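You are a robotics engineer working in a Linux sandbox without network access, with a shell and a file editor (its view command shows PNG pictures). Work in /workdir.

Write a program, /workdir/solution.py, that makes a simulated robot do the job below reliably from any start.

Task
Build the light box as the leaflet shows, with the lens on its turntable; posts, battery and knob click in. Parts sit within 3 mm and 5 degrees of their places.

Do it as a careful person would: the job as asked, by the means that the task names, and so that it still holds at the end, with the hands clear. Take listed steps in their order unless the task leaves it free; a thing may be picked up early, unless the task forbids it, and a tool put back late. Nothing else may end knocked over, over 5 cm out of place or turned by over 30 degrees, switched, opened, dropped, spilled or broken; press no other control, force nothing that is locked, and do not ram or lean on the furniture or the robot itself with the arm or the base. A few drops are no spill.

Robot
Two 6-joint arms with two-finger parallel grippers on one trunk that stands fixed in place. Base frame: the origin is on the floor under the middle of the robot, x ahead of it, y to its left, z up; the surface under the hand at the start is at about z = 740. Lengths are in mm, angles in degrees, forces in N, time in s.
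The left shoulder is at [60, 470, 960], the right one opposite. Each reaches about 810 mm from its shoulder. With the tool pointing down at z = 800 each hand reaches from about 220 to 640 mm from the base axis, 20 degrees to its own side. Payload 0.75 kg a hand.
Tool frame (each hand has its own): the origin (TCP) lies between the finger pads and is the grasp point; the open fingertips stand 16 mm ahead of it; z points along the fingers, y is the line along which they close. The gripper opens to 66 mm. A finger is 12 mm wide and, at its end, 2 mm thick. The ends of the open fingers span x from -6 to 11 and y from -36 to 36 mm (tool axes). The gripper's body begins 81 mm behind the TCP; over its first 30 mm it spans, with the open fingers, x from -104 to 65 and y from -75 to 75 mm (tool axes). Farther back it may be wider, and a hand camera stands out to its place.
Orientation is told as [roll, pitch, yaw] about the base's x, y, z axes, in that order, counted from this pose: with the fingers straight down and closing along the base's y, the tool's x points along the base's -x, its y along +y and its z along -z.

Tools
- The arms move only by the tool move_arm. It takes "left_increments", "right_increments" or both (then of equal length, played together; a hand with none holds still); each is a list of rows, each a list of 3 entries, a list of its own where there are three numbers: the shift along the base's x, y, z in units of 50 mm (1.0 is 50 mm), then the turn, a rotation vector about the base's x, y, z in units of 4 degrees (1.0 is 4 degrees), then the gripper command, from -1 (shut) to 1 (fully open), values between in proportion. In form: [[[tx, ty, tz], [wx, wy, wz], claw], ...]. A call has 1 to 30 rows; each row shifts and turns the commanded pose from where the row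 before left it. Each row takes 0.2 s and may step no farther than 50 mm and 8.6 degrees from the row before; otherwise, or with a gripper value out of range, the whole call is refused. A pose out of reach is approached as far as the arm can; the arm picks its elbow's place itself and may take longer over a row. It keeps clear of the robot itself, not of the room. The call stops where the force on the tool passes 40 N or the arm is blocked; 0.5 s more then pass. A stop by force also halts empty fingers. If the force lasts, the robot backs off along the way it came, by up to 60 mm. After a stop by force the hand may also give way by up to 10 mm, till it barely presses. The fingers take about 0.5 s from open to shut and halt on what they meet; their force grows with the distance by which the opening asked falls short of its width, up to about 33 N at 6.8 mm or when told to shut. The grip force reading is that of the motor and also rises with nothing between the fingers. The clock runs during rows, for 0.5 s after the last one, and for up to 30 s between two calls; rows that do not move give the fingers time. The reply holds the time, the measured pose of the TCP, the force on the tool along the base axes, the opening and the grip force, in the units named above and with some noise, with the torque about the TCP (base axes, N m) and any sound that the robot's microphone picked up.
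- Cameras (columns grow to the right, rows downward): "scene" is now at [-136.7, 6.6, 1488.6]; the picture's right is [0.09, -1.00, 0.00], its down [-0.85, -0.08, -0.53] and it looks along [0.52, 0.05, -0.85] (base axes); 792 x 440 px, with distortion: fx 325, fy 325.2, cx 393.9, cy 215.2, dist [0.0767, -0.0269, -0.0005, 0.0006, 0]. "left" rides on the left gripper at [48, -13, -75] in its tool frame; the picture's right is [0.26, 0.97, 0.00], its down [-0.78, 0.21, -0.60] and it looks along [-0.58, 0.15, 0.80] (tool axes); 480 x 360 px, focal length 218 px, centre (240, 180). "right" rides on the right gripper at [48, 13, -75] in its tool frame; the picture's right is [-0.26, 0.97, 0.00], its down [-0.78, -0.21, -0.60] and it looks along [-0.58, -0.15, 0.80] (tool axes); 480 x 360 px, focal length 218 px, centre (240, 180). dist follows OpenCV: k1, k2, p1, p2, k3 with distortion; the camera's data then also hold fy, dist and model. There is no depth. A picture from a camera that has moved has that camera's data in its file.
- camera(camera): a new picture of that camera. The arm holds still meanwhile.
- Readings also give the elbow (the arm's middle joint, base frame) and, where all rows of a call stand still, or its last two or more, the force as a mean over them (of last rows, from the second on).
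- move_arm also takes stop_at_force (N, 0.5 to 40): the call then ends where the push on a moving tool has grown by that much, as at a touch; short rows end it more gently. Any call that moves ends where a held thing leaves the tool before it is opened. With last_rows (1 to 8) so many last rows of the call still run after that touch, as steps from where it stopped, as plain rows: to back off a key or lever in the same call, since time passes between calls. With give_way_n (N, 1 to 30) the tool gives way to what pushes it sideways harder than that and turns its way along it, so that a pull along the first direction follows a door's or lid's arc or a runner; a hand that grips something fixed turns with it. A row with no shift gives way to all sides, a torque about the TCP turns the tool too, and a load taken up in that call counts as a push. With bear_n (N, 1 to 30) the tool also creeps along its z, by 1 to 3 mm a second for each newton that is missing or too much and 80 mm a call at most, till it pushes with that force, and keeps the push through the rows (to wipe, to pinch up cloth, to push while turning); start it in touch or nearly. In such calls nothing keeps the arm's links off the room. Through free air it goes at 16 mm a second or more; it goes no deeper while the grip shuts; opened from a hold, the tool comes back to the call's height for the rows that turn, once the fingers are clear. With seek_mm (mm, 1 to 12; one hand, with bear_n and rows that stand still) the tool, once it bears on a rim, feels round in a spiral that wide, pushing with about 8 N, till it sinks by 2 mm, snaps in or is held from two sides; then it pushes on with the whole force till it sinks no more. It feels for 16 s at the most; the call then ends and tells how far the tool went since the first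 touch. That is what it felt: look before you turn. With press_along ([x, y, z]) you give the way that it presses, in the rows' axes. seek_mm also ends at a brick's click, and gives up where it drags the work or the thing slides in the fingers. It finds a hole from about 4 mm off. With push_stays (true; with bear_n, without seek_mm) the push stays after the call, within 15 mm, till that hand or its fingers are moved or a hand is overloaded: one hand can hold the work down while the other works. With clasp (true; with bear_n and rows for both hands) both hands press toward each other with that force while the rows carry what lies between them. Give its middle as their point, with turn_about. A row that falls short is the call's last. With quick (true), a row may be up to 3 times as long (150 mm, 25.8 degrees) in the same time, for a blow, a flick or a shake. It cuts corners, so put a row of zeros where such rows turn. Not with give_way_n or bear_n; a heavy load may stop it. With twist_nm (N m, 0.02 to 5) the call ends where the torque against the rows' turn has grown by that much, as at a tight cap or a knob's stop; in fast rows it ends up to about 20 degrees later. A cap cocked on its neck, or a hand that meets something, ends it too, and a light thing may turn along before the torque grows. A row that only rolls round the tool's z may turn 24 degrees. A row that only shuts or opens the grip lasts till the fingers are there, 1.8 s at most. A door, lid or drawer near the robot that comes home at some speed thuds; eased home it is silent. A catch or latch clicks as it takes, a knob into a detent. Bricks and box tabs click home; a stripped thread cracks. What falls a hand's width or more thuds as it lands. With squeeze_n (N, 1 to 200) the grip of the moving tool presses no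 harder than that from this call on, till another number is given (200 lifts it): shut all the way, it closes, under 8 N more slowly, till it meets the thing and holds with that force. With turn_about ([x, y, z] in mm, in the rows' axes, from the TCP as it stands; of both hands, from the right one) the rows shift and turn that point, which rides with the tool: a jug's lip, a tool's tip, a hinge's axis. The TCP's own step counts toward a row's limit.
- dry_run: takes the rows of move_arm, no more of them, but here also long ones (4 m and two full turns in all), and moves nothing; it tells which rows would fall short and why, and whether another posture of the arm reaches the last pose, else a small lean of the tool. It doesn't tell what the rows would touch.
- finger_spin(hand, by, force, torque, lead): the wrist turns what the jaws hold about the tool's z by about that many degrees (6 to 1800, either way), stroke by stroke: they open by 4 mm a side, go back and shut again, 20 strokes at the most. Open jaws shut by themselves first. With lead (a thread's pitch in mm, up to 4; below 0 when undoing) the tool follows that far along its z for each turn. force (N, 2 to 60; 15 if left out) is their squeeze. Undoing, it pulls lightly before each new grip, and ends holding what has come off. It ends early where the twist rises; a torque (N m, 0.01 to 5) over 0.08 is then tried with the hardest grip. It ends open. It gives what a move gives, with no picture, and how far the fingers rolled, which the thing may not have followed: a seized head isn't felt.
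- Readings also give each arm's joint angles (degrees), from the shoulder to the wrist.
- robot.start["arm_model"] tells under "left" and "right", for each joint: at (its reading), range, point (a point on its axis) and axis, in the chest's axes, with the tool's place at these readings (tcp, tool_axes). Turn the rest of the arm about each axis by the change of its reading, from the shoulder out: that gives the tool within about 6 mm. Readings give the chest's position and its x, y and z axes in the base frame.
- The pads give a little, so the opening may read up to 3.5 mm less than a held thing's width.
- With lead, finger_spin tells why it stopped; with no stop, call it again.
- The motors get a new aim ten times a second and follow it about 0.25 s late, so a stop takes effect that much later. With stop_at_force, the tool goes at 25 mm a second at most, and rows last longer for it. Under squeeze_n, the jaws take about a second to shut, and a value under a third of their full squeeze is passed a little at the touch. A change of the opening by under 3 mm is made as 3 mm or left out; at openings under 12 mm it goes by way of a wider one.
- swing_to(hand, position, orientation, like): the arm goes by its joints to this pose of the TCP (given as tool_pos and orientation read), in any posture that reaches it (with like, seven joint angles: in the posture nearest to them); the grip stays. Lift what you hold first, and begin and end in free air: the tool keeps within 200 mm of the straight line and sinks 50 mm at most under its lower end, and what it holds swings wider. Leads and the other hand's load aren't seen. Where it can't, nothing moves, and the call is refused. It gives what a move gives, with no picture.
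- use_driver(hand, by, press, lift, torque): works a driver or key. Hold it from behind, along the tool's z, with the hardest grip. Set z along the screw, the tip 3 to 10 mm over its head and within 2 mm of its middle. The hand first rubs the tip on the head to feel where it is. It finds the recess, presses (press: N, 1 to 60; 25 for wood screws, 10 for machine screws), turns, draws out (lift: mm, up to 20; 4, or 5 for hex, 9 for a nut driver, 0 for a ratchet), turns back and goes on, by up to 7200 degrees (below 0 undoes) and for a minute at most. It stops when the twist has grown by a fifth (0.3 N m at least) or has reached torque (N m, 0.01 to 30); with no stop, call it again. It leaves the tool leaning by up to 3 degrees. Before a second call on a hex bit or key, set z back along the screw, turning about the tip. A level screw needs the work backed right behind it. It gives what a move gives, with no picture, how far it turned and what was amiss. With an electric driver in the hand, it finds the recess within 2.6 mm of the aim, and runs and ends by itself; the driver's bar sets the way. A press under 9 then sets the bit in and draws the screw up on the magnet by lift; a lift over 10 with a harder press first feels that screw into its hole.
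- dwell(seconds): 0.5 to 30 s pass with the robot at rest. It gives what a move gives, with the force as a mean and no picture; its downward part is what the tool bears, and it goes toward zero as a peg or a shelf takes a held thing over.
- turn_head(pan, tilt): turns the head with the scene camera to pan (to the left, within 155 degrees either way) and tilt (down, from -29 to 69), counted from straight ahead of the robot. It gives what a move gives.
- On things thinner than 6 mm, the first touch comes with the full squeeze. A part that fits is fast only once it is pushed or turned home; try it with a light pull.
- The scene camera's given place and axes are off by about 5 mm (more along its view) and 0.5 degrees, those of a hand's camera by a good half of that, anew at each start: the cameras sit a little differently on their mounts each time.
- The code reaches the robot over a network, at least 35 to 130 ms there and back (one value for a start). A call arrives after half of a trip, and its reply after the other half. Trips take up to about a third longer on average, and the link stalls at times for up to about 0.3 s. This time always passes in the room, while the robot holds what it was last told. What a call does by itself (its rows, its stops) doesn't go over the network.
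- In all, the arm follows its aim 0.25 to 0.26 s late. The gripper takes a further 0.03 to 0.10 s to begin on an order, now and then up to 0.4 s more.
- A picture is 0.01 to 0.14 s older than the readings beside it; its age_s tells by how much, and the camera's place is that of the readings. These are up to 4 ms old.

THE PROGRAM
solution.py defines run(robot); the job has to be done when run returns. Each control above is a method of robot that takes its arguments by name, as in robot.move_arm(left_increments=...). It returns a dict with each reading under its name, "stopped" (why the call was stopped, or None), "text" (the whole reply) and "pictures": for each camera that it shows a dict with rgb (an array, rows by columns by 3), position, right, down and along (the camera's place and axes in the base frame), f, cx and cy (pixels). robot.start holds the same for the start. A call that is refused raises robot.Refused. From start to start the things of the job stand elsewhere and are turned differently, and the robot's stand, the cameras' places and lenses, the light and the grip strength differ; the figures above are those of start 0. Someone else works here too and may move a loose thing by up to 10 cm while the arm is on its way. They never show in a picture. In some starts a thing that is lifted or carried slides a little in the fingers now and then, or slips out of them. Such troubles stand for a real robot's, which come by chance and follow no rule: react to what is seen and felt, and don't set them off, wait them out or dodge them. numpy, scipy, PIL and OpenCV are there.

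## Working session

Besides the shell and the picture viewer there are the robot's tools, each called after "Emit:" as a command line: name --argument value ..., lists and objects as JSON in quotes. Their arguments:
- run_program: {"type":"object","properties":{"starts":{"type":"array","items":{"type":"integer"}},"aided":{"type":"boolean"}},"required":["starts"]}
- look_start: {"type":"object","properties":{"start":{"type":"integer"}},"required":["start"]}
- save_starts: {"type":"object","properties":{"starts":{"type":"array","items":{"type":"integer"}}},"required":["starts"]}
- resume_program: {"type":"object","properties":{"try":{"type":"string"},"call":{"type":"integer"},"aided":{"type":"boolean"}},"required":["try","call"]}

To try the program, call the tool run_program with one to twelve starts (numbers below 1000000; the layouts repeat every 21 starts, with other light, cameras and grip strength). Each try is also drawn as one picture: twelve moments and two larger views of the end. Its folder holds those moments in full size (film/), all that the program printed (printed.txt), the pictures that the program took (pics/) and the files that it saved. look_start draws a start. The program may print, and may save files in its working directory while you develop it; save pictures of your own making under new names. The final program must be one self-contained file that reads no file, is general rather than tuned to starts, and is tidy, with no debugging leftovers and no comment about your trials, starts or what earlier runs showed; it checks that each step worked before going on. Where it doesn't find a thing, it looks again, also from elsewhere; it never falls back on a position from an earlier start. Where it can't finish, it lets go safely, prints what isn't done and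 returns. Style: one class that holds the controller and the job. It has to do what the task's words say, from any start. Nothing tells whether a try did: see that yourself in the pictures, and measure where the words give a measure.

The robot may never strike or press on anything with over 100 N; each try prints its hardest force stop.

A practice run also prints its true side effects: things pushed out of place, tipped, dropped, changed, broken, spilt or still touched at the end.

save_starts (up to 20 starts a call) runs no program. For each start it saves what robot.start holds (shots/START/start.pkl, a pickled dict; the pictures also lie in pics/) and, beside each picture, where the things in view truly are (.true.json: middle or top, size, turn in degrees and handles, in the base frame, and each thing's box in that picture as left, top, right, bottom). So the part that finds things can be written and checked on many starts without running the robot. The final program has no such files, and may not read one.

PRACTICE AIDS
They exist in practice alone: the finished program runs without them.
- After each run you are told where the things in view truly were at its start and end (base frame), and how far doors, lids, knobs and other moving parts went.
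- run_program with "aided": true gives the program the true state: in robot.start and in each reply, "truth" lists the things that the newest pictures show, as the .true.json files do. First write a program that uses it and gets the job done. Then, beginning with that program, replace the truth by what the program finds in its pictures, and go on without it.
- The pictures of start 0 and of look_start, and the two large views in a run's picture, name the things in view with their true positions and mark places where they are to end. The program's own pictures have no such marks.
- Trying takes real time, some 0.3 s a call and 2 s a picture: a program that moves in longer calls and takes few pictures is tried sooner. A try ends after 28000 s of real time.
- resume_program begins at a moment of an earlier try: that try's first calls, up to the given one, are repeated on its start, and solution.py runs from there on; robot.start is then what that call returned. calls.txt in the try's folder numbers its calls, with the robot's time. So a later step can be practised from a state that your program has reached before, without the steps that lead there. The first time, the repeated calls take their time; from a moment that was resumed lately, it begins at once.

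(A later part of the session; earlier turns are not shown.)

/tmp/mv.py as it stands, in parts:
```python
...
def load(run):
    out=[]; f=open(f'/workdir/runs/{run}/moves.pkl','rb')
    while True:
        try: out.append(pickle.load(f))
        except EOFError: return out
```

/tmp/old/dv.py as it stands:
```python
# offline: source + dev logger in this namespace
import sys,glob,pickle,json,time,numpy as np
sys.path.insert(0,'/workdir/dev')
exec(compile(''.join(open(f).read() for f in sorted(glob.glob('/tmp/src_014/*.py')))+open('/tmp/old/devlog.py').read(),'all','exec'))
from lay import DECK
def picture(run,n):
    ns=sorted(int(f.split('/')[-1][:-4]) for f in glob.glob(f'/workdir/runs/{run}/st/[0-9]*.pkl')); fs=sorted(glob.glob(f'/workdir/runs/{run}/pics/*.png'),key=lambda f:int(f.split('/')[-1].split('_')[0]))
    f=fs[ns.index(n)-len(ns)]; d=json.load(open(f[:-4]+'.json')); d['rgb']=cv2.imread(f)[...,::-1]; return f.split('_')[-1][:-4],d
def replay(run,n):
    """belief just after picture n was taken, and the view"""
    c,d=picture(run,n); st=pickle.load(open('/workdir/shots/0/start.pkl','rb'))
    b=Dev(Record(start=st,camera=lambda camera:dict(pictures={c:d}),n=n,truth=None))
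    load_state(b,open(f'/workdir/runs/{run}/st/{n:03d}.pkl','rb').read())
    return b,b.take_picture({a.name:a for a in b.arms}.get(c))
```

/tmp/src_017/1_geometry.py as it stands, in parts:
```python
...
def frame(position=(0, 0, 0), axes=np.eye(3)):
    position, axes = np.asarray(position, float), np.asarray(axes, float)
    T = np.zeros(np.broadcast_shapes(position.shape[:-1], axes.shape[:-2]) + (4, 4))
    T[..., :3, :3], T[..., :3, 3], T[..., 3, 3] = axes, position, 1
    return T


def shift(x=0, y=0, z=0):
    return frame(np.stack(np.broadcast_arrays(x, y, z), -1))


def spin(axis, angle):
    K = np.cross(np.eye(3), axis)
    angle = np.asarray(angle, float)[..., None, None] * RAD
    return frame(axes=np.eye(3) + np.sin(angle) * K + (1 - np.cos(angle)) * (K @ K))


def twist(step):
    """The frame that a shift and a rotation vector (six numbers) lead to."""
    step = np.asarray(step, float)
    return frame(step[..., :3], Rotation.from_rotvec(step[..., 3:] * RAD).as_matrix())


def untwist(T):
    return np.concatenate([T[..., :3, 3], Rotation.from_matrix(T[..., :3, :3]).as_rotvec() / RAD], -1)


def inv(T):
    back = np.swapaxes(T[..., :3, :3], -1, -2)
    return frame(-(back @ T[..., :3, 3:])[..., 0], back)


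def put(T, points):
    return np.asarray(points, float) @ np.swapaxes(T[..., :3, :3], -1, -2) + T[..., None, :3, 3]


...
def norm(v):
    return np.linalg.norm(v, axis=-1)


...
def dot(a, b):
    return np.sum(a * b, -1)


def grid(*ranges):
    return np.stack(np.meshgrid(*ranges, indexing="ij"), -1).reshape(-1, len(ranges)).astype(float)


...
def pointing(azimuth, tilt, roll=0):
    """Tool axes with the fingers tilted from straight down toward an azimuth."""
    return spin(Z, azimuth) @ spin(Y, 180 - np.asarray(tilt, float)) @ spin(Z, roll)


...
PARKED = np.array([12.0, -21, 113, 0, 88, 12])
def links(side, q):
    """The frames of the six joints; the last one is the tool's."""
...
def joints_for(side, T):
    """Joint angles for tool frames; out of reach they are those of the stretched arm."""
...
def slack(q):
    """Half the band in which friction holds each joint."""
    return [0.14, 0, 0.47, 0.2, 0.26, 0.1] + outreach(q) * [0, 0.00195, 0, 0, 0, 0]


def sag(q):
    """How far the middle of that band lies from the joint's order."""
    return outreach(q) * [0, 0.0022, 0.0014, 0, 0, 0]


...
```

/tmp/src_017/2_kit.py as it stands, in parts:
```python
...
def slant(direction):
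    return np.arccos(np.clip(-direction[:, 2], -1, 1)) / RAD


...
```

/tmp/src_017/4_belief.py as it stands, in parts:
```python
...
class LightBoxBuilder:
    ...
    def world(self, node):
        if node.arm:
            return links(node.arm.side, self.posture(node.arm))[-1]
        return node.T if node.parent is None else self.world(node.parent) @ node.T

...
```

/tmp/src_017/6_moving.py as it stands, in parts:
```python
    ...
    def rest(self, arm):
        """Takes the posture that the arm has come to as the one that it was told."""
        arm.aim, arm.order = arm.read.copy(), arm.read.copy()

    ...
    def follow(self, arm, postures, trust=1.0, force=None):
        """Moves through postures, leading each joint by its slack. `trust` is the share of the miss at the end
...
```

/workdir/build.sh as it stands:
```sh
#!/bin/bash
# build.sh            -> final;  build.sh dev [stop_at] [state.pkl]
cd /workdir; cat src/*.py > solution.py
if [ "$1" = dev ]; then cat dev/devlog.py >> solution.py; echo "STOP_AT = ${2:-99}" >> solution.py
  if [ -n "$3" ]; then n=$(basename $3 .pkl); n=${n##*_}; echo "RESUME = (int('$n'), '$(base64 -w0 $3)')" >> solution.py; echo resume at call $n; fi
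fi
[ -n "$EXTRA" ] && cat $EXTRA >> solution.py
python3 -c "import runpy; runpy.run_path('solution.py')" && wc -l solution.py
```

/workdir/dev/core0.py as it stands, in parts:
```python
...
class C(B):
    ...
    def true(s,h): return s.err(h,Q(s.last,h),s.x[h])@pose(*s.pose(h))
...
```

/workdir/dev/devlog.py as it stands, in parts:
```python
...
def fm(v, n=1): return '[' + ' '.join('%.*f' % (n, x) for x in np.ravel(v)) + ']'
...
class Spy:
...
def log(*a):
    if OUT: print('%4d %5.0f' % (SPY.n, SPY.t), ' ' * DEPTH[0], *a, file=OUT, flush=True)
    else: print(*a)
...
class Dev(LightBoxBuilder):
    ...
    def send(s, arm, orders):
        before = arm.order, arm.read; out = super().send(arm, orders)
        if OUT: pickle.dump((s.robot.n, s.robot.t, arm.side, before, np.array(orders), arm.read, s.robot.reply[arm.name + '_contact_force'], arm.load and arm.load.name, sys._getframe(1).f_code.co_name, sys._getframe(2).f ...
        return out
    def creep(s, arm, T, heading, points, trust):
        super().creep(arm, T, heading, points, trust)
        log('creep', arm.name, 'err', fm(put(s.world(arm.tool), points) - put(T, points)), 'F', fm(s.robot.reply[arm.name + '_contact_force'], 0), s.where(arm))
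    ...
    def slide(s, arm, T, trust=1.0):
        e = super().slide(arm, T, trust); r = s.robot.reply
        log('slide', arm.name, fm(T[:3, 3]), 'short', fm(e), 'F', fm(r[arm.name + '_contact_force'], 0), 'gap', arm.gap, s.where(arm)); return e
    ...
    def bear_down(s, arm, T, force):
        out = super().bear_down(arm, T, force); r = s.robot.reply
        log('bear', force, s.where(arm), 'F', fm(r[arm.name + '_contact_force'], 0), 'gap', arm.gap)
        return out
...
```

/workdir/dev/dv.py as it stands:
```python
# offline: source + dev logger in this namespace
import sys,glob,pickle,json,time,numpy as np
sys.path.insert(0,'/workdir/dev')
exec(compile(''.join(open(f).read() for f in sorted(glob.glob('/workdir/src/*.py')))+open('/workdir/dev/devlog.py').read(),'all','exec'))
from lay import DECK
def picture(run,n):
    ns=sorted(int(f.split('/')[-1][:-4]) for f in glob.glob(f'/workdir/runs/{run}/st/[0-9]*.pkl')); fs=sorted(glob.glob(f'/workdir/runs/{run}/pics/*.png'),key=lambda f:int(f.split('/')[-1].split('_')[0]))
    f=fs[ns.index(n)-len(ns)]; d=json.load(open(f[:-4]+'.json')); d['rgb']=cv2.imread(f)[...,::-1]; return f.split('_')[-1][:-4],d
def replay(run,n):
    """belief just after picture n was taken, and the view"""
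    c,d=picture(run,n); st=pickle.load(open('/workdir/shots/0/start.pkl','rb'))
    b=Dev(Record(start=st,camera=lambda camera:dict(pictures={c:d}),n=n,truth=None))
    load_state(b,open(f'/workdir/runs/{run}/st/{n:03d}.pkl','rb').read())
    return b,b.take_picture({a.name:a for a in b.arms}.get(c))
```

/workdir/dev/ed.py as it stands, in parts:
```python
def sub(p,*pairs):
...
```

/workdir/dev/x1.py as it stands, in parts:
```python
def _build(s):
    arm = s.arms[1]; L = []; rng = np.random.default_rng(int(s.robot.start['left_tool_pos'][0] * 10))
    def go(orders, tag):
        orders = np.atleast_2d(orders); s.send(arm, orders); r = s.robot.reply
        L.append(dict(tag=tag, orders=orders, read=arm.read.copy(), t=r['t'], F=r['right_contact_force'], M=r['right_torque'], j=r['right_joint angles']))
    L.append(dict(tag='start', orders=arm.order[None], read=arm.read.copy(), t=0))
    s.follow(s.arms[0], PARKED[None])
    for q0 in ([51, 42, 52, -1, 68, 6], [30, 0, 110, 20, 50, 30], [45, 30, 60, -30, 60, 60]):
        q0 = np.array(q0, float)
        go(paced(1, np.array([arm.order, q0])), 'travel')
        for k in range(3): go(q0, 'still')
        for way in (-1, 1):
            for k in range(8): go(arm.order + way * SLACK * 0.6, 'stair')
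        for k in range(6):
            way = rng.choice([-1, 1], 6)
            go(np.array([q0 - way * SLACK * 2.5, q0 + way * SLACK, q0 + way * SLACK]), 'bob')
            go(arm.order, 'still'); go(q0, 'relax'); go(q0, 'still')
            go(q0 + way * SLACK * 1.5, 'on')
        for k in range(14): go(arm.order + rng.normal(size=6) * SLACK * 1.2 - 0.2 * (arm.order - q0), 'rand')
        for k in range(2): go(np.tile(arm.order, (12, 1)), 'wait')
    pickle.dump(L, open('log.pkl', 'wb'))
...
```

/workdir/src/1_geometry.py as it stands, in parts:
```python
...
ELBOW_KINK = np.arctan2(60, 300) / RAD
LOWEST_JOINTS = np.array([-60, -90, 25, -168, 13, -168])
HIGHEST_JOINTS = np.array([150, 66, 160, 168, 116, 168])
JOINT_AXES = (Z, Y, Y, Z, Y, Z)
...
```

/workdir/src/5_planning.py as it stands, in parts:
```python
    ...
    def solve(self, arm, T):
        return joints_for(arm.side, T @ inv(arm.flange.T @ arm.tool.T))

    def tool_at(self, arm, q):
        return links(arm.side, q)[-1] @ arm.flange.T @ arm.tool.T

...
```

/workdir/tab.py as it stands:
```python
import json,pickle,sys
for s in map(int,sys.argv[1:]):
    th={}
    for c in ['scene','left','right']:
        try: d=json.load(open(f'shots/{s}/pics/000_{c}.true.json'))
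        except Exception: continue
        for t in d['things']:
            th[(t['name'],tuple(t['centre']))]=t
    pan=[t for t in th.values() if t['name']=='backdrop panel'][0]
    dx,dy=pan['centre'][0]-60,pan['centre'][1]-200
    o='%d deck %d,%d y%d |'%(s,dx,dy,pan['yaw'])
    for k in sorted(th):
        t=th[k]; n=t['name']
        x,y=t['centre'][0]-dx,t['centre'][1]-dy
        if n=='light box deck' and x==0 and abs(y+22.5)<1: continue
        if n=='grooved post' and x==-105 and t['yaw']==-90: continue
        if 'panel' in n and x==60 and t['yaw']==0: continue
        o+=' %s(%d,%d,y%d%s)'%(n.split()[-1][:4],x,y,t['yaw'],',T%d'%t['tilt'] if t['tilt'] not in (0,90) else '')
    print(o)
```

```bash
cd /workdir; cat > /tmp/far.py <<E
import json,glob,numpy as np
hid={4:(77,350),10:(175,272),19:(177,286)}
for n in range(21):
    T={}
    for f in glob.glob(f'/workdir/shots/{n}/pics/*.true.json'):
        d=json.load(open(f)); d=d if isinstance(d,list) else d.get('things',d)
        for x in d: T[x['name']]=x
    dk=np.array(T['backdrop panel']['centre'][:2])-[60,200]
    s='L%-2d deck %d,%4d '%(n,dk[0],dk[1])
    for name in('dimmer knob','lamp battery'):
        c=np.array(T[name]['centre'][:2]) if name in T else dk+hid[n]
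        s+='| %s (%4d,%4d) DL %d DR %d '%(name[-4:],*(c-dk),np.hypot(c[0]-60,c[1]-470),np.hypot(c[0]-60,c[1]+470))
    s+='top%4d'%T['lamp battery']['yaw']
    print(s)
E
python3 /tmp/far.py; python3 tab.py $(seq 0 20); cat dev/sim.py
```

```text
L0  deck 440, -15 | knob ( 152,-112) DL 799 DR 632 | tery ( 162, 139) DL 643 DR 804 top 178
L1  deck 490, -15 | knob ( 123, 164) DL 639 DR 830 | tery ( 181,-150) DL 881 DR 682 top  55
L2  deck 490, -65 | knob ( 155, 113) DL 721 DR 781 | tery ( 154,  17) DL 780 DR 720 top -18
L3  deck 490,-115 | knob ( 180,-112) DL 926 DR 656 | tery ( 173, -39) DL 867 DR 680 top  -6
L4  deck 490,  35 | knob (  77, 350) DL 514 DR 994 | tery ( 151,   1) DL 725 DR 770 top-170
L5  deck 440,  35 | knob ( 149, -16) DL 695 DR 720 | tery ( 168,-118) DL 778 DR 670 top-110
L6  deck 490,-115 | knob ( 184,  35) DL 824 DR 727 | tery (  64, 150) DL 658 DR 706 top  82
L7  deck 540, -15 | knob ( 164, 166) DL 718 DR 894 | tery ( 154,-144) DL 893 DR 706 top 137
L8  deck 440,-115 | knob ( 193, 224) DL 677 DR 814 | tery ( 145, -40) DL 816 DR 612 top-106
L9  deck 490, -65 | knob ( 179, 256) DL 669 DR 898 | tery (  77, 155) DL 633 DR 755 top 178
L10 deck 540, -65 | knob ( 175, 272) DL 705 DR 941 | tery ( 169,-103) DL 910 DR 715 top-156
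L11 deck 490, -65 | knob ( 217,-237) DL 1007 DR 668 | tery ( 155, -64) DL 837 DR 677 top   6
L12 deck 440,-115 | knob ( 190,-134) DL 917 DR 611 | tery ( 180, -30) DL 831 DR 647 top-108
L13 deck 490, -65 | knob (  70, 154) DL 628 DR 749 | tery ( 164, 102) DL 735 DR 780 top -87
L14 deck 540, -15 | knob (  83, 137) DL 661 DR 816 | tery ( 150, 105) DL 735 DR 842 top 173
L15 deck 490, -65 | knob ( 135, 146) DL 685 DR 789 | tery ( 168,-131) DL 895 DR 657 top 122
L16 deck 540, -15 | knob ( 147, 107) DL 732 DR 842 | tery ( 157,-117) DL 876 DR 721 top  90
L17 deck 440,-165 | knob ( 104, 153) DL 683 DR 666 | tery ( 154,-111) DL 917 DR 568 top  13
L18 deck 440, -15 | knob ( 140,  -6) DL 715 DR 687 | tery ( 166, 140) DL 645 DR 807 top-107
L19 deck 540, -65 | knob ( 177, 286) DL 702 DR 953 | tery ( 163,-147) DL 937 DR 692 top 156
L20 deck 490,-165 | knob ( 211,-228) DL 1075 DR 645 | tery ( 138, 128) DL 761 DR 714 top-154
0 deck 440,-15 y0 | knob(152,-112,y3) batt(162,139,y178) bar(60,-365,y0) bar(60,-310,y0) lens(-124,-358,y-4) rail(60,-255,y-90) rail(60,-205,y-90) turn(-124,-230,y-123)
1 deck 490,-15 y0 | knob(123,164,y41) batt(181,-150,y55) bar(39,-415,y13,T9) bar(60,-310,y0) lens(-135,-331,y-68) rail(60,-255,y-90) rail(60,-205,y-90) turn(-177,-107,y-176,T14)
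2 deck 490,-65 y0 | knob(155,113,y-162) batt(154,17,y-18) bar(60,-365,y0) bar(74,-324,y179) lens(-125,-318,y-2) rail(60,-255,y-90) rail(60,-205,y-90) turn(-170,-205,y-148,T20)
3 deck 490,-115 y0 | knob(180,-112,y-121) batt(173,-39,y-6) bar(60,-365,y0) bar(100,-293,y-179) lens(-122,-330,y69) rail(60,-255,y-90) rail(60,-205,y-90) turn(-176,9,y-110,T15)
4 deck 490,35 y0 | batt(151,1,y-170) bar(32,-311,y179) bar(120,-389,y-177) boar(20,0,y-90) lens(-94,-385,y37) rail(60,-205,y-90) rail(66,-242,y93) turn(-175,-149,y103,T15)
5 deck 440,35 y0 | knob(149,-16,y-51) batt(168,-118,y-110) bar(60,-310,y0) bar(78,-388,y19) lens(-125,-391,y-56) rail(60,-255,y-90) rail(60,-205,y-90) turn(-143,-266,y139)
6 deck 490,-115 y0 | knob(184,35,y26) batt(64,150,y82) bar(60,-365,y0) bar(109,-319,y-3) lens(-132,-311,y2) rail(60,-255,y-90) rail(60,-205,y-90) turn(-166,-230,y-148,T26)
7 deck 540,-15 y0 | knob(164,166,y-156) batt(154,-144,y137) bar(60,-365,y0) bar(60,-310,y0) lens(-130,-346,y75) rail(60,-205,y-90) rail(76,-255,y99) turn(-137,-248,y62)
8 deck 440,-115 y0 | knob(193,224,y-116) batt(145,-40,y-106) bar(60,-310,y0) bar(72,-368,y-1) boar(20,0,y-90) lens(-96,-364,y72) rail(60,-255,y-90) rail(60,-205,y-90) turn(-138,-218,y-37)
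9 deck 490,-65 y0 | knob(179,256,y117) batt(77,155,y178) bar(-4,-415,y-33) bar(60,-310,y0) lens(-105,-285,y0) rail(60,-255,y-90) rail(60,-205,y-90) turn(-177,-143,y-89,T14)
10 deck 540,-65 y0 | batt(169,-103,y-156) bar(60,-365,y0) bar(60,-310,y0) boar(20,0,y-90) lens(-93,-276,y150) rail(60,-255,y-90) rail(60,-205,y-90) turn(-139,-376,y155)
11 deck 490,-65 y0 | knob(217,-237,y-64) batt(155,-64,y6) bar(60,-365,y0) bar(60,-310,y0) lens(-105,-300,y-90) rail(60,-255,y-90) rail(60,-205,y-90) turn(-167,-180,y173,T23)
12 deck 440,-115 y0 | knob(190,-134,y-101) batt(180,-30,y-108) bar(60,-365,y0) bar(60,-310,y0) lens(-108,-378,y-64) rail(60,-205,y-90) rail(65,-421,y96) turn(-151,-219,y-42)
13 deck 490,-65 y0 | knob(70,154,y-167) batt(164,102,y-87) bar(-79,-396,y7) bar(60,-310,y0) lens(-105,-300,y-90) rail(60,-255,y-90) rail(60,-205,y-90) turn(-169,-151,y-98,T20)
14 deck 540,-15 y0 | knob(83,137,y-112) batt(150,105,y173) bar(60,-365,y0) bar(60,-310,y0) lens(-105,-300,y-90) rail(60,-205,y-90) rail(87,-263,y-84) turn(-176,-8,y64,T15)
15 deck 490,-65 y0 | knob(135,146,y-180) batt(168,-131,y122) bar(60,-365,y0) bar(60,-310,y0) lens(-109,-387,y173) rail(60,-255,y-90) rail(60,-205,y-90) turn(-173,-42,y-163,T17)
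16 deck 540,-15 y0 | knob(147,107,y-148) batt(157,-117,y90) bar(60,-310,y0) bar(102,-387,y-23) lens(-123,-310,y118) rail(60,-255,y-90) rail(60,-205,y-90) turn(-178,-56,y-167,T14)
17 deck 440,-165 y0 | knob(104,153,y-97) batt(154,-111,y13) bar(-77,-394,y172) bar(60,-310,y0) lens(-105,-300,y-90) rail(60,-255,y-90) rail(60,-205,y-90) turn(-105,-215,y-90)
18 deck 440,-15 y0 | knob(140,-6,y165) batt(166,140,y-107) bar(60,-310,y0) bar(111,-361,y-2) lens(-109,-371,y41) rail(60,-255,y-90) rail(60,-205,y-90) turn(-153,-267,y-45)
19 deck 540,-65 y0 | batt(163,-147,y156) bar(60,-365,y0) bar(60,-310,y0) boar(20,0,y-90) lens(-91,-395,y-1) rail(60,-255,y-90) rail(60,-205,y-90) turn(-172,-259,y86,T17)
20 deck 490,-165 y0 | knob(211,-228,y42,T26) batt(138,128,y-154) bar(60,-365,y0) bar(60,-310,y0) lens(-95,-373,y-149) rail(60,-255,y-90) rail(147,-119,y-180) turn(-170,-133,y131,T19)
"""kinematic dry run of the whole job: sim.py layouts..."""
from dv import *
import dv, mock
K={'turntable':TURNTABLE,'red ringed lens':LENS,'dimmer knob':KNOB,'lamp battery':BATTERY,'top rail':RAIL,'light bar':BAR}
class Fake:
    class Refused(Exception): pass
    def __init__(s,n):
        s.start=pickle.load(open(f'/workdir/shots/{n}/start.pkl','rb')); s.n=0; s.t=0; s.truth=None; s.reply=dict(s.start); s.b=None
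    def turn_head(s,**k): pass
    def move_arm(s,**k):
        (name,rows),=k.items(); name=name.split('_')[0]; arm=[a for a in s.b.arms if a.name==name][0]
        assert len(rows)<=30
        for by,turn,claw in rows: assert norm(np.array(by))<=1 and norm(np.array(turn))*4<=8.6,(by,turn)
        s.n+=1; s.t+=.2*len(rows)+.6; s.pending=arm,claw
        return dict(s.reply,stopped=None)
class Sim(Dev):
    def take_readings(s,reply):
        if not hasattr(s.robot,'pending'): return super().take_readings(reply)
    def send(s,arm,orders):
        if sys._getframe(1).f_code.co_name=='bear_down': s.clicked=True
        LightBoxBuilder.send(s,arm,orders); arm.read=arm.aim.copy(); arm.gap=max((arm.claw+1)*33,arm.width-.6 if arm.claw==-1 and sys._getframe(3).f_code.co_name!='bring_tips' else 0)
    def find_deck(s): s.board.T=s.deck.T=shift(*DECK[s.n%21],768)
    def take_picture(s,arm=None): s.robot.t+=.1; s.robot.pics+=1; return Record(arm=arm)
    def mask_fingers(s,view):
        if hasattr(view,'free'): super().mask_fingers(view)
    def fit(s,view,body,*a): s.cov[body.at]*=.2; s.cov[:,body.at]*=.2; return .9
    def uncertainty(s,part): return .4
    def turn_battery(s,v,p): pass
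    def push(s,arm,part,plan):
        a=s.footing(part)[0]; super().push(arm,part,plan); b=s.footing(part)[0]; st=untwist(inv(a)@b)
        n=s.random.normal(size=6)*[.06*norm(st[:2]),.06*norm(st[:2]),0,0,0,.25*abs(st[5])+.15*norm(st[:2])]
        T=b@twist(n)@inv(b)@part.T
        if distance(put(s.board.T@shift(z=3)@T,skin(part.solids)),s.room(part,arm.load)).min()>0: part.T=T
    def forget(s,part): super().forget(part); s.hid.append(part)
    def spot(s,view,sort,spots=WORK_AREA):
        c=[p for p in s.hid if p.kind is sort and norm(spots-put(p.T,[sort.middle])[0,:2]).min()<5]
        if not c: return None
        s.hid=[p for p in s.hid if p is not c[0]]; return s.new_part(sort,c[0].T,FIXED)
def go(n):
    r=Fake(n); r.pics=0; b=Sim(r); r.b=b; b.n=n; b.hid=[]; lines=[]
    dv.log=lambda *a: lines.append('%4d %5.0f '%(r.n,r.t)+' '*DEPTH[0]+' '.join(map(str,a))); dv.print=dv.log
    for t in mock.truths(n):
        k=K.get(t['name'])
        if k:
            T=shift(t['centre'][0]-DECK[n%21][0],t['centre'][1]-DECK[n%21][1],0)@spin(Z,t['yaw']+(90 if k is RAIL else -90 if k is BATTERY else 0))@k.rests[0]@frame(-k.middle)
            b.hid.append(Record(kind=k,T=settled(k,T,lambda p:top_of(BOARD_SOLIDS,p))[0]))
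    if not any(p.kind is KNOB for p in b.hid): b.hid.append(Record(kind=KNOB,T=shift(*{4:(77,350),10:(175,272),19:(177,286)}[n%21],-20)))
    t=time.time(); dv.STOP_AT=int(os.environ.get('STOP',99))
    try: b.build()
    except SystemExit: pass
    except Exception: lines.append('EXC '+traceback.format_exc())
    open(f'/tmp/sim{n}.txt','w').write('\n'.join(lines)+'\n')
    import re
    o=''
    for l in lines:
        w=l.split()
        if '=====' in l: o+=' |'+w[3]
        elif '> pick' in l: o+=' '+w[4][4:].split('.')[0]
        elif '> insert' in l: o+=w[4][0]
        elif '> hand_over' in l: o+='H'
        elif '> set_down' in l: o+='S'
        elif '> push' in l: o+='*'
        elif '> rake' in l: o+=' R'
        elif ' shove' in l: o+='~'
        elif '##' in l or 'EXC' in l: o+=' '+l[10:].strip()[-120:].replace('\n',' ')
    sys.stdout.write(f'{n} t{r.t:.0f} calls{r.n} pics{r.pics} cpu{time.time()-t:.0f}{o} {lines[-1][10:40]}\n'); sys.stdout.flush()
if __name__=='__main__':
    for a in sys.argv[1:]: go(int(a))
```

```bash
cd /workdir; cat lg.sh; for s in 63 70 73 79 82; do echo "== $s"; grep -E "=====|##|> (rake|push|pick|set_down|hand_over|put_back)|expected|!!" runs/017_start$s/out.txt | awk '/===== 4/{exit} {print}' | grep -v -E "===== [01] " | cut -c1-125 | sed -E 's/deck \[.*//; s/ pad\[.*//' | awk '/===== 2/{p=1} p' | tr -s ' ' | paste -sd'|' | fold -w 4000; done
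```

```text
#!/bin/bash
# lg.sh run from to [egrep -v pattern] : compact log
awk -v a=$2 -v b=$3 '$1>=a && $1<=b' runs/$1/out.txt | grep -vE "${4:-^$}" | sed -E 's/ +/ /g; s/^ //; s/ sd\[[^]]*\]//; s/-0\.0\b/0/g; s/\b0\.0\b/0/g; s/right/R/g; s/left/L/g; s/ gap [0-9.]+ / /' | cut -c1-${W:-150}
== 63
 148 250 ===== 2 knob | 151 256 > pick cost2.6| 204 328 !! snap| 209 332 ===== 3 battery | 212 342 > rake battery| 212 342 > pick cost1.1| 221 362 > push left battery at [162 139 -2] stick [164 189] [145 158]| 232 390 expected [157 119 15]| 234 394 > put_back| 256 431 > pick cost9.0| 267 456 > set_down left| 275 468 > pick cost3.6| 318 549 !! stopped in row 4 (right hand): the force on the tool passed its limit at 40 N (the readings are from after th| 386 649 !! snap
== 70
 134 241 ===== 2 knob | 137 250 > rake knob| 137 250 > pick cost1.1| 147 269 > push left knob at [163 166 -90] stick [159 139] [172 237]| 157 291 expected [175 254 90]| 159 297 > push left knob at [175 246 90] stick [175 219] [175 318]| 167 309 expected [175 335 90]| 167 309 > put_back| 193 352 > rake knob| 193 352 > pick cost1.1| 202 366 > push left knob at [178 332 90] stick [185 306] [175 344]| 211 384 expected [170 360 90]| 211 384 > put_back| 236 423 > pick cost9.1| 245 434 ===== 2 knob | 245 434 ===== 2 knob | 245 434 ===== 2 knob | 245 434 ===== 2 knob | 245 434 ## GAVE UP step| 245 434 > put_back| 245 434 > set_down left| 253 444 ===== 3 battery | 257 453 > pick cost13.6| 268 469 > set_down right| 276 482 > pick cost2.7| 306 541 !! snap
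== 73
 108 196 ===== 2 knob | 116 223 > rake knob| 116 223 > pick cost1.1| 125 238 > push left knob at [173 277 90] stick [173 250] [173 343]| 135 262 expected [173 360 90]| 135 262 > put_back| 160 306 > pick cost9.0| 169 318 > set_down left| 179 340 > pick cost2.1| 213 392 !! snap| 218 396 ===== 3 battery | 221 402 > pick cost3.7| 271 493 !! snap
== 79
 116 202 ===== 2 knob | 119 207 > rake knob| 119 207 > pick cost1.1| 128 225 > push left knob at [144 103 90] stick [154 128] [116 37]| 137 250 expected [110 21 90]| 139 255 > push left knob at [111 20 90] stick [127 41] [102 8]| 148 274 expected [91 -6 90]| 150 277 > put_back| 171 313 > rake knob| 171 313 > pick cost3.5| 176 326 ## TROUBLE the right arm can't go straight there| 176 326 ===== 2 knob | 176 326 > rake knob| 179 330 > pick cost5.3| 189 357 > hand_over left cost1.2| 203 384 > push right knob at [91 -6 90] stick [80 19] [108 -48]| 213 410 expected [115 -63 -90]| 215 416 > push right knob at [115 -60 -90] stick [134 -40] [119 -55]| 223 428 expected [107 -68 -90]| 225 430 > put_back| 225 430 > hand_over right cost2.4| 256 481 > pick cost5.5| 291 529 !! snap| 296 534 ===== 3 battery | 304 552 > rake battery| 304 552 > pick cost5.6| 313 569 > hand_over left cost1.5| 327 597 > push right battery at [155 -118 86] stick [203 -140] [154 -156]| 336 616 expected [135 -117 52]| 338 619 > put_back| 338 619 > hand_over right cost2.4| 373 673 > pick cost14.8| 375 678 ## TROUBLE the battery is not where it was| 375 678 ===== 3 battery | 380 692 > pick cost9.4| 388 707 > set_down right| 396 719 > pick cost3.7| 418 756 !! snap
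== 82
 115 213 ===== 2 knob | 123 238 > rake knob| 123 238 > pick cost1.1| 133 261 > push left knob at [177 286 -90] stick [180 259] [169 342]| 143 285 expected [167 357 -90]| 143 285 > put_back| 168 336 > pick cost9.0| 178 355 > set_down left| 190 389 > pick cost2.1| 215 434 !! snap| 220 437 ===== 3 battery | 223 442 > rake battery| 223 442 > pick cost0.8| 233 466 > push right battery at [163 -147 -25] stick [214 -165] [183 -145]| 241 485 expected [140 -138 -16]| 246 497 > put_back| 272 557 > pick cost3.5| 314 631 !! snap
```

```bash
cd /workdir/dev; cat ed.py; python3 - <<'E'
from ed import sub
sub(6,(("    def creep(self","    def bear_down(self"),'''    def steer(self, arm, T, heading, points, trust):
        """Shifts the hand, without the turns that the robot makes only coarsely, so that points of the tool come
        to lie as at T: closely across a heading and roughly along it. Gives the largest miss across it."""
        told, goals = links(arm.side, arm.order - sag(arm.order))[-1], put(T, points)
        by = (goals - put(self.world(arm.tool), points)).mean(0)
        for scale in (8, 4, 2, 0.8, 0.3, 0.1):
            tries = np.vstack([by, by + scale * self.random.normal(size=(300, 3))])
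            orders = order_for(arm.side, frame(tries) @ told)
            aims = np.clip(arm.read, orders - slack(orders), orders + slack(orders))
            tools = self.tool_at(arm, aims + arm.offset)
            errors = put(tools, points) - goals
            errors -= 0.6 * dot(errors, heading)[..., None] * heading
            best = (dot(errors, errors).mean(1) + 0.3 * norm(untwist(inv(T) @ tools)[:, 3:])**2).argmin()
            by = tries[best]
        shares = np.linspace(0, 1, 2 + int(norm(by) / 8))[1:, None]
        self.carry_out(arm, order_for(arm.side, frame(shares * by) @ told), aims[best], trust)
        return norm(np.cross(put(self.world(arm.tool), points) - goals, heading)).max()

    def settle(self, arm, T, heading, points, within):
        """Steers toward T in short steps along a heading, till points of the tool lie near enough to their lines."""
        for back in (3, 2, 1, 0):
            if self.steer(arm, frame(-back * heading) @ T, heading, points, 0.7) < within:
                return

'''),
('''        arm.aim = aims[-1]
        stopped = self.send(arm, np.array(orders + orders[-1:]))
        if stopped:
''','''        self.carry_out(arm, orders, aims[-1], trust)

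    def carry_out(self, arm, orders, aim, trust):
        """Sends orders that should end at an aim. `trust` is the share of the miss at the end that is laid
        to the arm's own errors and not to chance or to a touch."""
        arm.aim = aim
        if stopped := self.send(arm, [*orders, orders[-1]]):
'''),
('''"""Moves through postures, leading each joint by its slack. `trust` is the share of the miss at the end
        that is laid to the arm's own errors and not to chance or to a touch."""''','"""Moves through postures, leading each joint by its slack."""'))
sub(1,('''def strides(side, q):''','''def order_for(side, T):
    """The middles of the joints' bands when the tool is told to be at T."""
    q = joints_for(side, T)
    return q + sag(q + sag(q + sag(q)))


def strides(side, q):'''))
E
cat > /tmp/x20.py <<'E'

def run(robot):
    global OUT, SPY
    os.makedirs('st', exist_ok=True); os.makedirs('ov', exist_ok=True)
    OUT = open('out.txt', 'w'); SPY = Spy(robot); b = Dev(SPY); rng = np.random.default_rng(1)
    for a in b.arms: b.follow(a, PARKED[None])
    arm = b.arms[1]
    def at(D, z, t, az=0): return shift(60, -470, 0) @ spin(Z, az) @ shift(D, 0, z) @ pointing(0, t)
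    def show(tag):
        r = SPY.reply; T = b.world(arm.tool)
        log(tag, 'D %.1f z %.1f tilt %.1f' % (np.hypot(T[0, 3] - 60, T[1, 3] + 470), T[2, 3], slant(T[None, :3, 2])[0]), 'q', fm(r['right_joint angles']), 'order-sag', fm(arm.order - sag(arm.order)), 'F', fm(r['right_contact_force'], 0), r['text'][:160].replace('\n', ' ') if 'short' in r['text'] or 'reach' in r['text'] else '')
    for t in (45, 55):
        b.follow(arm, b.solve(arm, at(660, 830, t, -8))[None]); show('start')
        for D in (700, 720, 728, 736, 742, 748, 756):
            try: b.follow(arm, b.solve(arm, at(D, 775, t, -8))[None], 0)
            except RuntimeError as e: log('E', e)
            show('t%d D%d' % (t, D))
        b.rest(arm)
    feet = np.array([[0, 87, 134.], [0, -87, 134.]])
    for k in range(12):
        az, D, t = rng.uniform(-10, 10), rng.uniform(480, 640), rng.uniform(0, 35)
        T = at(D, 960, t, az); pts = put(inv(T), T[:3, 3] + put(spin(Z, rng.uniform(0, 180)), grid([-87, 87], [0], [-125])))
        b.follow(arm, b.solve(arm, shift(z=17) @ T)[None] if k % 2 else b.solve(arm, np.array([shift(z=60) @ T, shift(z=17) @ T])))
        b.slide(arm, shift(z=11) @ T); T = twist(np.r_[rng.normal(size=2), 0, 0, 0, 0]) @ T
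        out = [fm(put(b.world(arm.tool), pts) - put(shift(z=11) @ T, pts))]
        for h in (8, 6.5, 5, -1, -7):
            b.steer(arm, shift(z=h) @ T, -Z, pts, 0.7 if h > 0 else 0)
            e = put(b.world(arm.tool), pts) - put(shift(z=h) @ T, pts); out.append(fm(e.mean(0)) + fm(untwist(b.world(arm.tool) @ inv(shift(z=h) @ T))[3:]))
        log('D%.0f t%.0f' % (D, t), *out)
E
cd /workdir; sed -i 's/    def creep(s, arm, T, heading, points, trust):/    def steer(s, arm, T, heading, points, trust):/; s/        super().creep(arm, T, heading, points, trust)/        out = super().steer(arm, T, heading, points, trust)/; s/log(.creep., arm.name, .err.\(.*\)$/log("steer", arm.name, "err"\1; return out/' dev/devlog.py; grep -n -A2 "def steer" dev/devlog.py | cut -c1-200; EXTRA=/tmp/x20.py ./build.sh dev
```

```text
def sub(p,*pairs):
    p='/workdir/src/'+[f for f in __import__('os').listdir('/workdir/src') if f.startswith(str(p))][0] if isinstance(p,int) else p
    s=open(p).read()
    for a,b in pairs:
        if isinstance(a,tuple):
            assert s.count(a[0])==1,(p,a,s.count(a[0])); i=s.index(a[0]); j=s.index(a[1],i+1) if a[1] else len(s); s=s[:i]+b+s[j:]
        else:
            assert s.count(a)==1,(p,a,s.count(a)); s=s.replace(a,b)
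    open(p,'w').write(s)
68:    def steer(s, arm, T, heading, points, trust):
69-        out = super().steer(arm, T, heading, points, trust)
70-        log("steer", arm.name, "err", fm(put(s.world(arm.tool), points) - put(T, points)), 'F', fm(s.robot.reply[arm.name + '_contact_force'], 0), s.where(arm)); return out
2287 solution.py
```

Emit:
run_program --starts '[0]'

```text
start 0: the program crashed; ended at 37 s after 19 calls; force stops 0; side effects: none; picture: runs/020_start0/film.png
truly, at the start (base frame, mm): backdrop panel middle [500.0, 185.0, 819.0], turned 0.0 degrees; diffuser panel middle [500.0, 245.0, 819.0], turned 0.0 degrees; diffuser panel middle [500.0, 305.0, 819.0], turned 0.0 degrees; turntable middle [316.0, -245.0, 760.0], turned -123.0 degrees; red ringed lens middle [316.0, -373.0, 771.0], turned -4.0 degrees; top rail middle [500.0, -220.0, 759.0], turned -90.0 degrees; light bar middle [500.0, -325.0, 754.0], turned 0.0 degrees; top rail middle [500.0, -270.0, 759.0], turned -90.0 degrees; light bar middle [500.0, -380.0, 754.0], turned 0.0 degrees; grooved post middle [335.0, 150.0, 833.0], turned -90.0 degrees; grooved post middle [335.0, 210.0, 833.0], turned -90.0 degrees; grooved post middle [335.0, 270.0, 833.0], turned -90.0 degrees; grooved post middle [335.0, 330.0, 833.0], turned -90.0 degrees; lamp battery middle [602.0, 124.0, 761.0], turned 178.0 degrees; dimmer knob middle [592.0, -127.0, 757.0], turned 3.0 degrees; light box deck middle [440.0, -38.0, 764.0], turned -90.0 degrees
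truly, at the end (base frame, mm): backdrop panel middle [500.0, 185.0, 819.0], turned 0.0 degrees; diffuser panel middle [500.0, 245.0, 819.0], turned 0.0 degrees; diffuser panel middle [500.0, 305.0, 819.0], turned 0.0 degrees; turntable middle [316.0, -245.0, 760.0], turned -123.0 degrees; red ringed lens middle [316.0, -373.0, 771.0], turned -4.0 degrees; top rail middle [500.0, -220.0, 759.0], turned -90.0 degrees; light bar middle [500.0, -325.0, 754.0], turned 0.0 degrees; top rail middle [500.0, -270.0, 759.0], turned -90.0 degrees; light bar middle [500.0, -380.0, 754.0], turned 0.0 degrees; grooved post middle [335.0, 150.0, 833.0], turned -90.0 degrees; grooved post middle [335.0, 210.0, 833.0], turned -90.0 degrees; grooved post middle [335.0, 270.0, 833.0], turned -90.0 degrees; grooved post middle [335.0, 330.0, 833.0], turned -90.0 degrees; lamp battery middle [602.0, 124.0, 761.0], turned 178.0 degrees; dimmer knob middle [592.0, -127.0, 757.0], turned 3.0 degrees; yellow lead middle [720.0, -550.0, 743.0]
Traceback (most recent call last):
  File "solution.py", line 2282, in run
    b.slide(arm, shift(z=11) @ T); T = twist(np.r_[rng.normal(size=2), 0, 0, 0, 0]) @ T
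    ~~~~~~~^^^^^^^^^^^^^^^^^^^^^^
  File "solution.py", line 2187, in slide
    e = super().slide(arm, T, trust); r = s.robot.reply
  File "solution.py", line 1412, in slide
    self.follow(arm, self.straight(arm, T), trust)
                     ~~~~~~~~~~~~~^^^^^^^^
  File "solution.py", line 1407, in straight
    raise RuntimeError(f"the {arm.name} arm can't go straight there")
RuntimeError: the right arm can't go straight there
```

```bash
cd /workdir; cut -c1-260 runs/020_start0/out.txt
```

```text
   3    10  start D 660.4 z 829.4 tilt 44.6 q [-8.3 47.0 0.0 72.9 1.1 15.6 -1.6] order-sag [-8.4 46.7 71.9 1.0 15.2 -1.5] F [-6 1 2] 
   4    12  t45 D700 D 699.4 z 774.1 tilt 45.0 q [-7.8 61.1 0.0 56.0 -1.1 17.9 1.0] order-sag [-7.9 60.9 54.8 -0.2 18.2 0.1] F [-7 1 2] 
   5    13  t45 D720 D 720.0 z 775.0 tilt 45.1 q [-7.8 66.6 0.0 44.7 -1.0 23.7 0.8] order-sag [-7.9 66.3 43.5 -0.2 24.0 0.1] F [-9 2 2] 
   6    14  t45 D728 D 727.6 z 775.1 tilt 45.2 q [-7.8 69.2 0.0 39.3 -0.9 26.4 0.8] order-sag [-7.9 69.0 37.8 -0.2 27.0 0.1] F [-10 1 3] 
   7    15  t45 D736 D 730.1 z 775.0 tilt 45.1 q [-7.8 70.2 0.0 37.1 -0.9 27.6 0.8] order-sag [-7.9 72.5 30.6 -0.2 30.7 0.1] F [-11 1 2] t: 15.2 left_tool_pos: [301.4, 418.7, 1048.2] left_orientation: [0.1, 0.3, 0.0] left_contact_force: [1.8, -1.0, 1.2] left_t
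   8    16  t45 D742 D 730.3 z 775.2 tilt 45.1 q [-7.8 70.2 0.0 37.1 -0.9 27.6 0.8] order-sag [-7.9 76.3 22.8 -0.2 34.6 0.1] F [-10 2 2] t: 16.1 left_tool_pos: [301.3, 418.8, 1048.2] left_orientation: [0.1, 0.3, 0.0] left_contact_force: [2.4, -0.3, 0.2] left_t
   9    18  t45 D748 D 731.2 z 776.5 tilt 45.2 q [-7.8 70.4 0.0 36.5 -0.9 28.0 0.7] order-sag [-7.9 82.5 10.2 -0.2 41.0 0.1] F [-10 3 3] 
  10    19  t45 D756 D 738.6 z 795.3 tilt 46.5 q [-7.8 70.4 0.0 33.5 -0.6 29.7 0.9] order-sag [-7.9 80.1 10.2 -0.2 41.1 0.1] F [-5 0 -0] 
  11    24  start D 660.1 z 828.9 tilt 54.7 q [-8.1 46.1 0.0 80.8 165.4 1.7 -165.7] order-sag [-8.3 43.9 80.8 165.8 1.6 -165.9] F [6 1 -4] 
  12    29  t55 D700 D 702.1 z 776.4 tilt 55.5 q [-8.1 59.9 0.0 64.3 153.5 -0.3 -153.9] order-sag [-8.1 59.5 63.7 -0.2 0.2 0.1] F [-4 -0 3] 
  13    30  t55 D720 D 701.9 z 775.5 tilt 55.5 q [-8.1 60.1 0.0 64.2 153.4 -0.3 -153.8] order-sag [-8.1 63.7 54.7 -0.2 5.5 0.1] F [-4 -1 4] t: 29.6 left_tool_pos: [300.8, 419.1, 1048.2] left_orientation: [0.1, 0.2, 0.1] left_contact_force: [1.6, -0.9, 1.5] lef
  14    31  t55 D728 D 710.2 z 775.1 tilt 55.7 q [-8.0 61.8 0.0 60.9 156.9 -1.8 -157.2] order-sag [-8.1 65.6 50.5 -0.2 7.7 0.1] F [-5 -1 3] 
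  15    32  t55 D736 D 718.3 z 775.4 tilt 55.6 q [-8.0 63.5 0.0 57.0 169.7 -3.9 -169.8] order-sag [-8.1 67.8 45.9 -0.2 10.1 0.1] F [-7 -1 2] 
  16    33  t55 D742 D 724.0 z 774.6 tilt 55.5 q [-8.0 65.0 0.0 54.0 175.2 -5.6 -174.3] order-sag [-8.1 69.6 42.1 -0.2 12.2 0.1] F [-9 0 3] 
  17    34  t55 D748 D 729.9 z 775.0 tilt 55.6 q [-8.0 66.3 0.0 51.0 176.4 -7.2 -174.1] order-sag [-8.1 71.7 37.7 -0.2 14.4 0.1] F [-9 2 2] 
  18    35  t55 D756 D 738.3 z 775.3 tilt 55.6 q [-8.0 68.6 0.0 46.1 176.3 -9.8 -173.9] order-sag [-8.1 75.2 30.5 -0.2 18.2 0.1] F [-9 2 2] 
```

```bash
cd /workdir; python3 - <<'E'
s=open('/tmp/x20.py').read()
i=s.index("    for t in (45, 55):"); j=s.index("    feet =")
s=s[:i]+s[j:]
s=s.replace("rng.uniform(480, 640), rng.uniform(0, 35)","rng.uniform(480, 660), 0\n        t = (D - 480) / 6 + rng.uniform(-10, 5)").replace("range(12)","range(14)")
open('/tmp/x20.py','w').write(s)
E
sed -i 's/HIGHEST_JOINTS = np.array(\[150, 66,/HIGHEST_JOINTS = np.array([150, 69,/; s/LOWEST_JOINTS = np.array(\[-60, -90, 25, -168, 13,/LOWEST_JOINTS = np.array([-60, -90, 24, -168, 11,/' src/1_*.py; EXTRA=/tmp/x20.py ./build.sh dev
```

```text
2281 solution.py
```

Emit:
run_program --starts '[0]'

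```text
start 0: the program crashed; ended at 10 s after 3 calls; force stops 0; side effects: none; picture: runs/021_start0/film.png
truly, at the start (base frame, mm): backdrop panel middle [500.0, 185.0, 819.0], turned 0.0 degrees; diffuser panel middle [500.0, 245.0, 819.0], turned 0.0 degrees; diffuser panel middle [500.0, 305.0, 819.0], turned 0.0 degrees; turntable middle [316.0, -245.0, 760.0], turned -123.0 degrees; red ringed lens middle [316.0, -373.0, 771.0], turned -4.0 degrees; top rail middle [500.0, -220.0, 759.0], turned -90.0 degrees; light bar middle [500.0, -325.0, 754.0], turned 0.0 degrees; top rail middle [500.0, -270.0, 759.0], turned -90.0 degrees; light bar middle [500.0, -380.0, 754.0], turned 0.0 degrees; grooved post middle [335.0, 150.0, 833.0], turned -90.0 degrees; grooved post middle [335.0, 210.0, 833.0], turned -90.0 degrees; grooved post middle [335.0, 270.0, 833.0], turned -90.0 degrees; grooved post middle [335.0, 330.0, 833.0], turned -90.0 degrees; lamp battery middle [602.0, 124.0, 761.0], turned 178.0 degrees; dimmer knob middle [592.0, -127.0, 757.0], turned 3.0 degrees; light box deck middle [440.0, -38.0, 764.0], turned -90.0 degrees
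truly, at the end (base frame, mm): backdrop panel middle [500.0, 185.0, 819.0], turned 0.0 degrees; diffuser panel middle [500.0, 245.0, 819.0], turned 0.0 degrees; diffuser panel middle [500.0, 305.0, 819.0], turned 0.0 degrees; turntable middle [316.0, -245.0, 760.0], turned -123.0 degrees; red ringed lens middle [316.0, -373.0, 771.0], turned -4.0 degrees; top rail middle [500.0, -220.0, 759.0], turned -90.0 degrees; light bar middle [500.0, -325.0, 754.0], turned 0.0 degrees; top rail middle [500.0, -270.0, 759.0], turned -90.0 degrees; light bar middle [500.0, -380.0, 754.0], turned 0.0 degrees; grooved post middle [335.0, 150.0, 833.0], turned -90.0 degrees; grooved post middle [335.0, 210.0, 833.0], turned -90.0 degrees; grooved post middle [335.0, 270.0, 833.0], turned -90.0 degrees; grooved post middle [335.0, 330.0, 833.0], turned -90.0 degrees; lamp battery middle [602.0, 124.0, 761.0], turned 178.0 degrees; dimmer knob middle [592.0, -127.0, 757.0], turned 3.0 degrees; white lead middle [720.0, -480.0, 743.0]
Traceback (most recent call last):
  File "solution.py", line 2276, in run
    b.slide(arm, shift(z=11) @ T); T = twist(np.r_[rng.normal(size=2), 0, 0, 0, 0]) @ T
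    ~~~~~~~^^^^^^^^^^^^^^^^^^^^^^
  File "solution.py", line 2187, in slide
    e = super().slide(arm, T, trust); r = s.robot.reply
  File "solution.py", line 1412, in slide
    self.follow(arm, self.straight(arm, T), trust)
                     ~~~~~~~~~~~~~^^^^^^^^
  File "solution.py", line 1407, in straight
    raise RuntimeError(f"the {arm.name} arm can't go straight there")
RuntimeError: the right arm can't go straight there
```

```bash
cd /workdir; grep -E " D[0-9]+ t" runs/021_start0/out.txt | sed -E 's/-0\.0/0.0/g; s/ +/ /g' | cut -c1-260
```

```text
(no output)
```

```bash
cd /workdir; sed -i 's/T = at(D, 960, t, az);/T = at(D, 900, t + 8, az);/' /tmp/x20.py; EXTRA=/tmp/x20.py ./build.sh dev; python3 - <<'E'
import runpy; g=runpy.run_path('solution.py'); globals().update(g)
for D in (480,570,660):
  for dt in (-2,13):
    T=shift(60,-470,0)@shift(D,0,900)@pointing(0,(D-480)/6+dt); print(fm(joints_for(1,T)),fm(joints_for(1,shift(z=60)@T)))
E
```

```text
2281 solution.py
[0.0 29.8 77.8 0.0 74.4 0.0] [0.0 27.0 70.7 0.0 84.3 0.0]
[0.0 20.7 93.9 0.0 52.5 0.0] [0.0 16.9 87.6 0.0 62.6 0.0]
[0.0 38.0 64.4 0.0 64.6 0.0] [0.0 36.1 56.2 0.0 74.7 0.0]
[0.0 29.3 83.3 0.0 39.3 0.0] [0.0 25.6 77.4 0.0 48.9 0.0]
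[0.0 49.8 46.3 0.0 56.0 0.0] [0.0 49.6 35.0 0.0 67.3 0.0]
[0.0 40.8 69.0 0.0 27.2 0.0] [0.0 37.1 63.7 0.0 36.1 0.0]
```

Emit:
run_program --starts '[0]'

```text
start 0: the program ran to its end; ended at 128 s after 100 calls; force stops 0; side effects: none; picture: runs/022_start0/film.png
truly, at the start (base frame, mm): backdrop panel middle [500.0, 185.0, 819.0], turned 0.0 degrees; diffuser panel middle [500.0, 245.0, 819.0], turned 0.0 degrees; diffuser panel middle [500.0, 305.0, 819.0], turned 0.0 degrees; turntable middle [316.0, -245.0, 760.0], turned -123.0 degrees; red ringed lens middle [316.0, -373.0, 771.0], turned -4.0 degrees; top rail middle [500.0, -220.0, 759.0], turned -90.0 degrees; light bar middle [500.0, -325.0, 754.0], turned 0.0 degrees; top rail middle [500.0, -270.0, 759.0], turned -90.0 degrees; light bar middle [500.0, -380.0, 754.0], turned 0.0 degrees; grooved post middle [335.0, 150.0, 833.0], turned -90.0 degrees; grooved post middle [335.0, 210.0, 833.0], turned -90.0 degrees; grooved post middle [335.0, 270.0, 833.0], turned -90.0 degrees; grooved post middle [335.0, 330.0, 833.0], turned -90.0 degrees; lamp battery middle [602.0, 124.0, 761.0], turned 178.0 degrees; dimmer knob middle [592.0, -127.0, 757.0], turned 3.0 degrees; light box deck middle [440.0, -38.0, 764.0], turned -90.0 degrees
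truly, at the end (base frame, mm): backdrop panel middle [500.0, 185.0, 819.0], turned 0.0 degrees; diffuser panel middle [500.0, 245.0, 819.0], turned 0.0 degrees; diffuser panel middle [500.0, 305.0, 819.0], turned 0.0 degrees; turntable middle [316.0, -245.0, 760.0], turned -123.0 degrees; red ringed lens middle [316.0, -373.0, 771.0], turned -4.0 degrees; top rail middle [500.0, -220.0, 759.0], turned -90.0 degrees; light bar middle [500.0, -325.0, 754.0], turned 0.0 degrees; top rail middle [500.0, -270.0, 759.0], turned -90.0 degrees; light bar middle [500.0, -380.0, 754.0], turned 0.0 degrees; grooved post middle [335.0, 150.0, 833.0], turned -90.0 degrees; grooved post middle [335.0, 210.0, 833.0], turned -90.0 degrees; grooved post middle [335.0, 270.0, 833.0], turned -90.0 degrees; grooved post middle [335.0, 330.0, 833.0], turned -90.0 degrees; lamp battery middle [602.0, 124.0, 761.0], turned 178.0 degrees; dimmer knob middle [592.0, -127.0, 757.0], turned 3.0 degrees; white lead middle [720.0, -480.0, 743.0]
```

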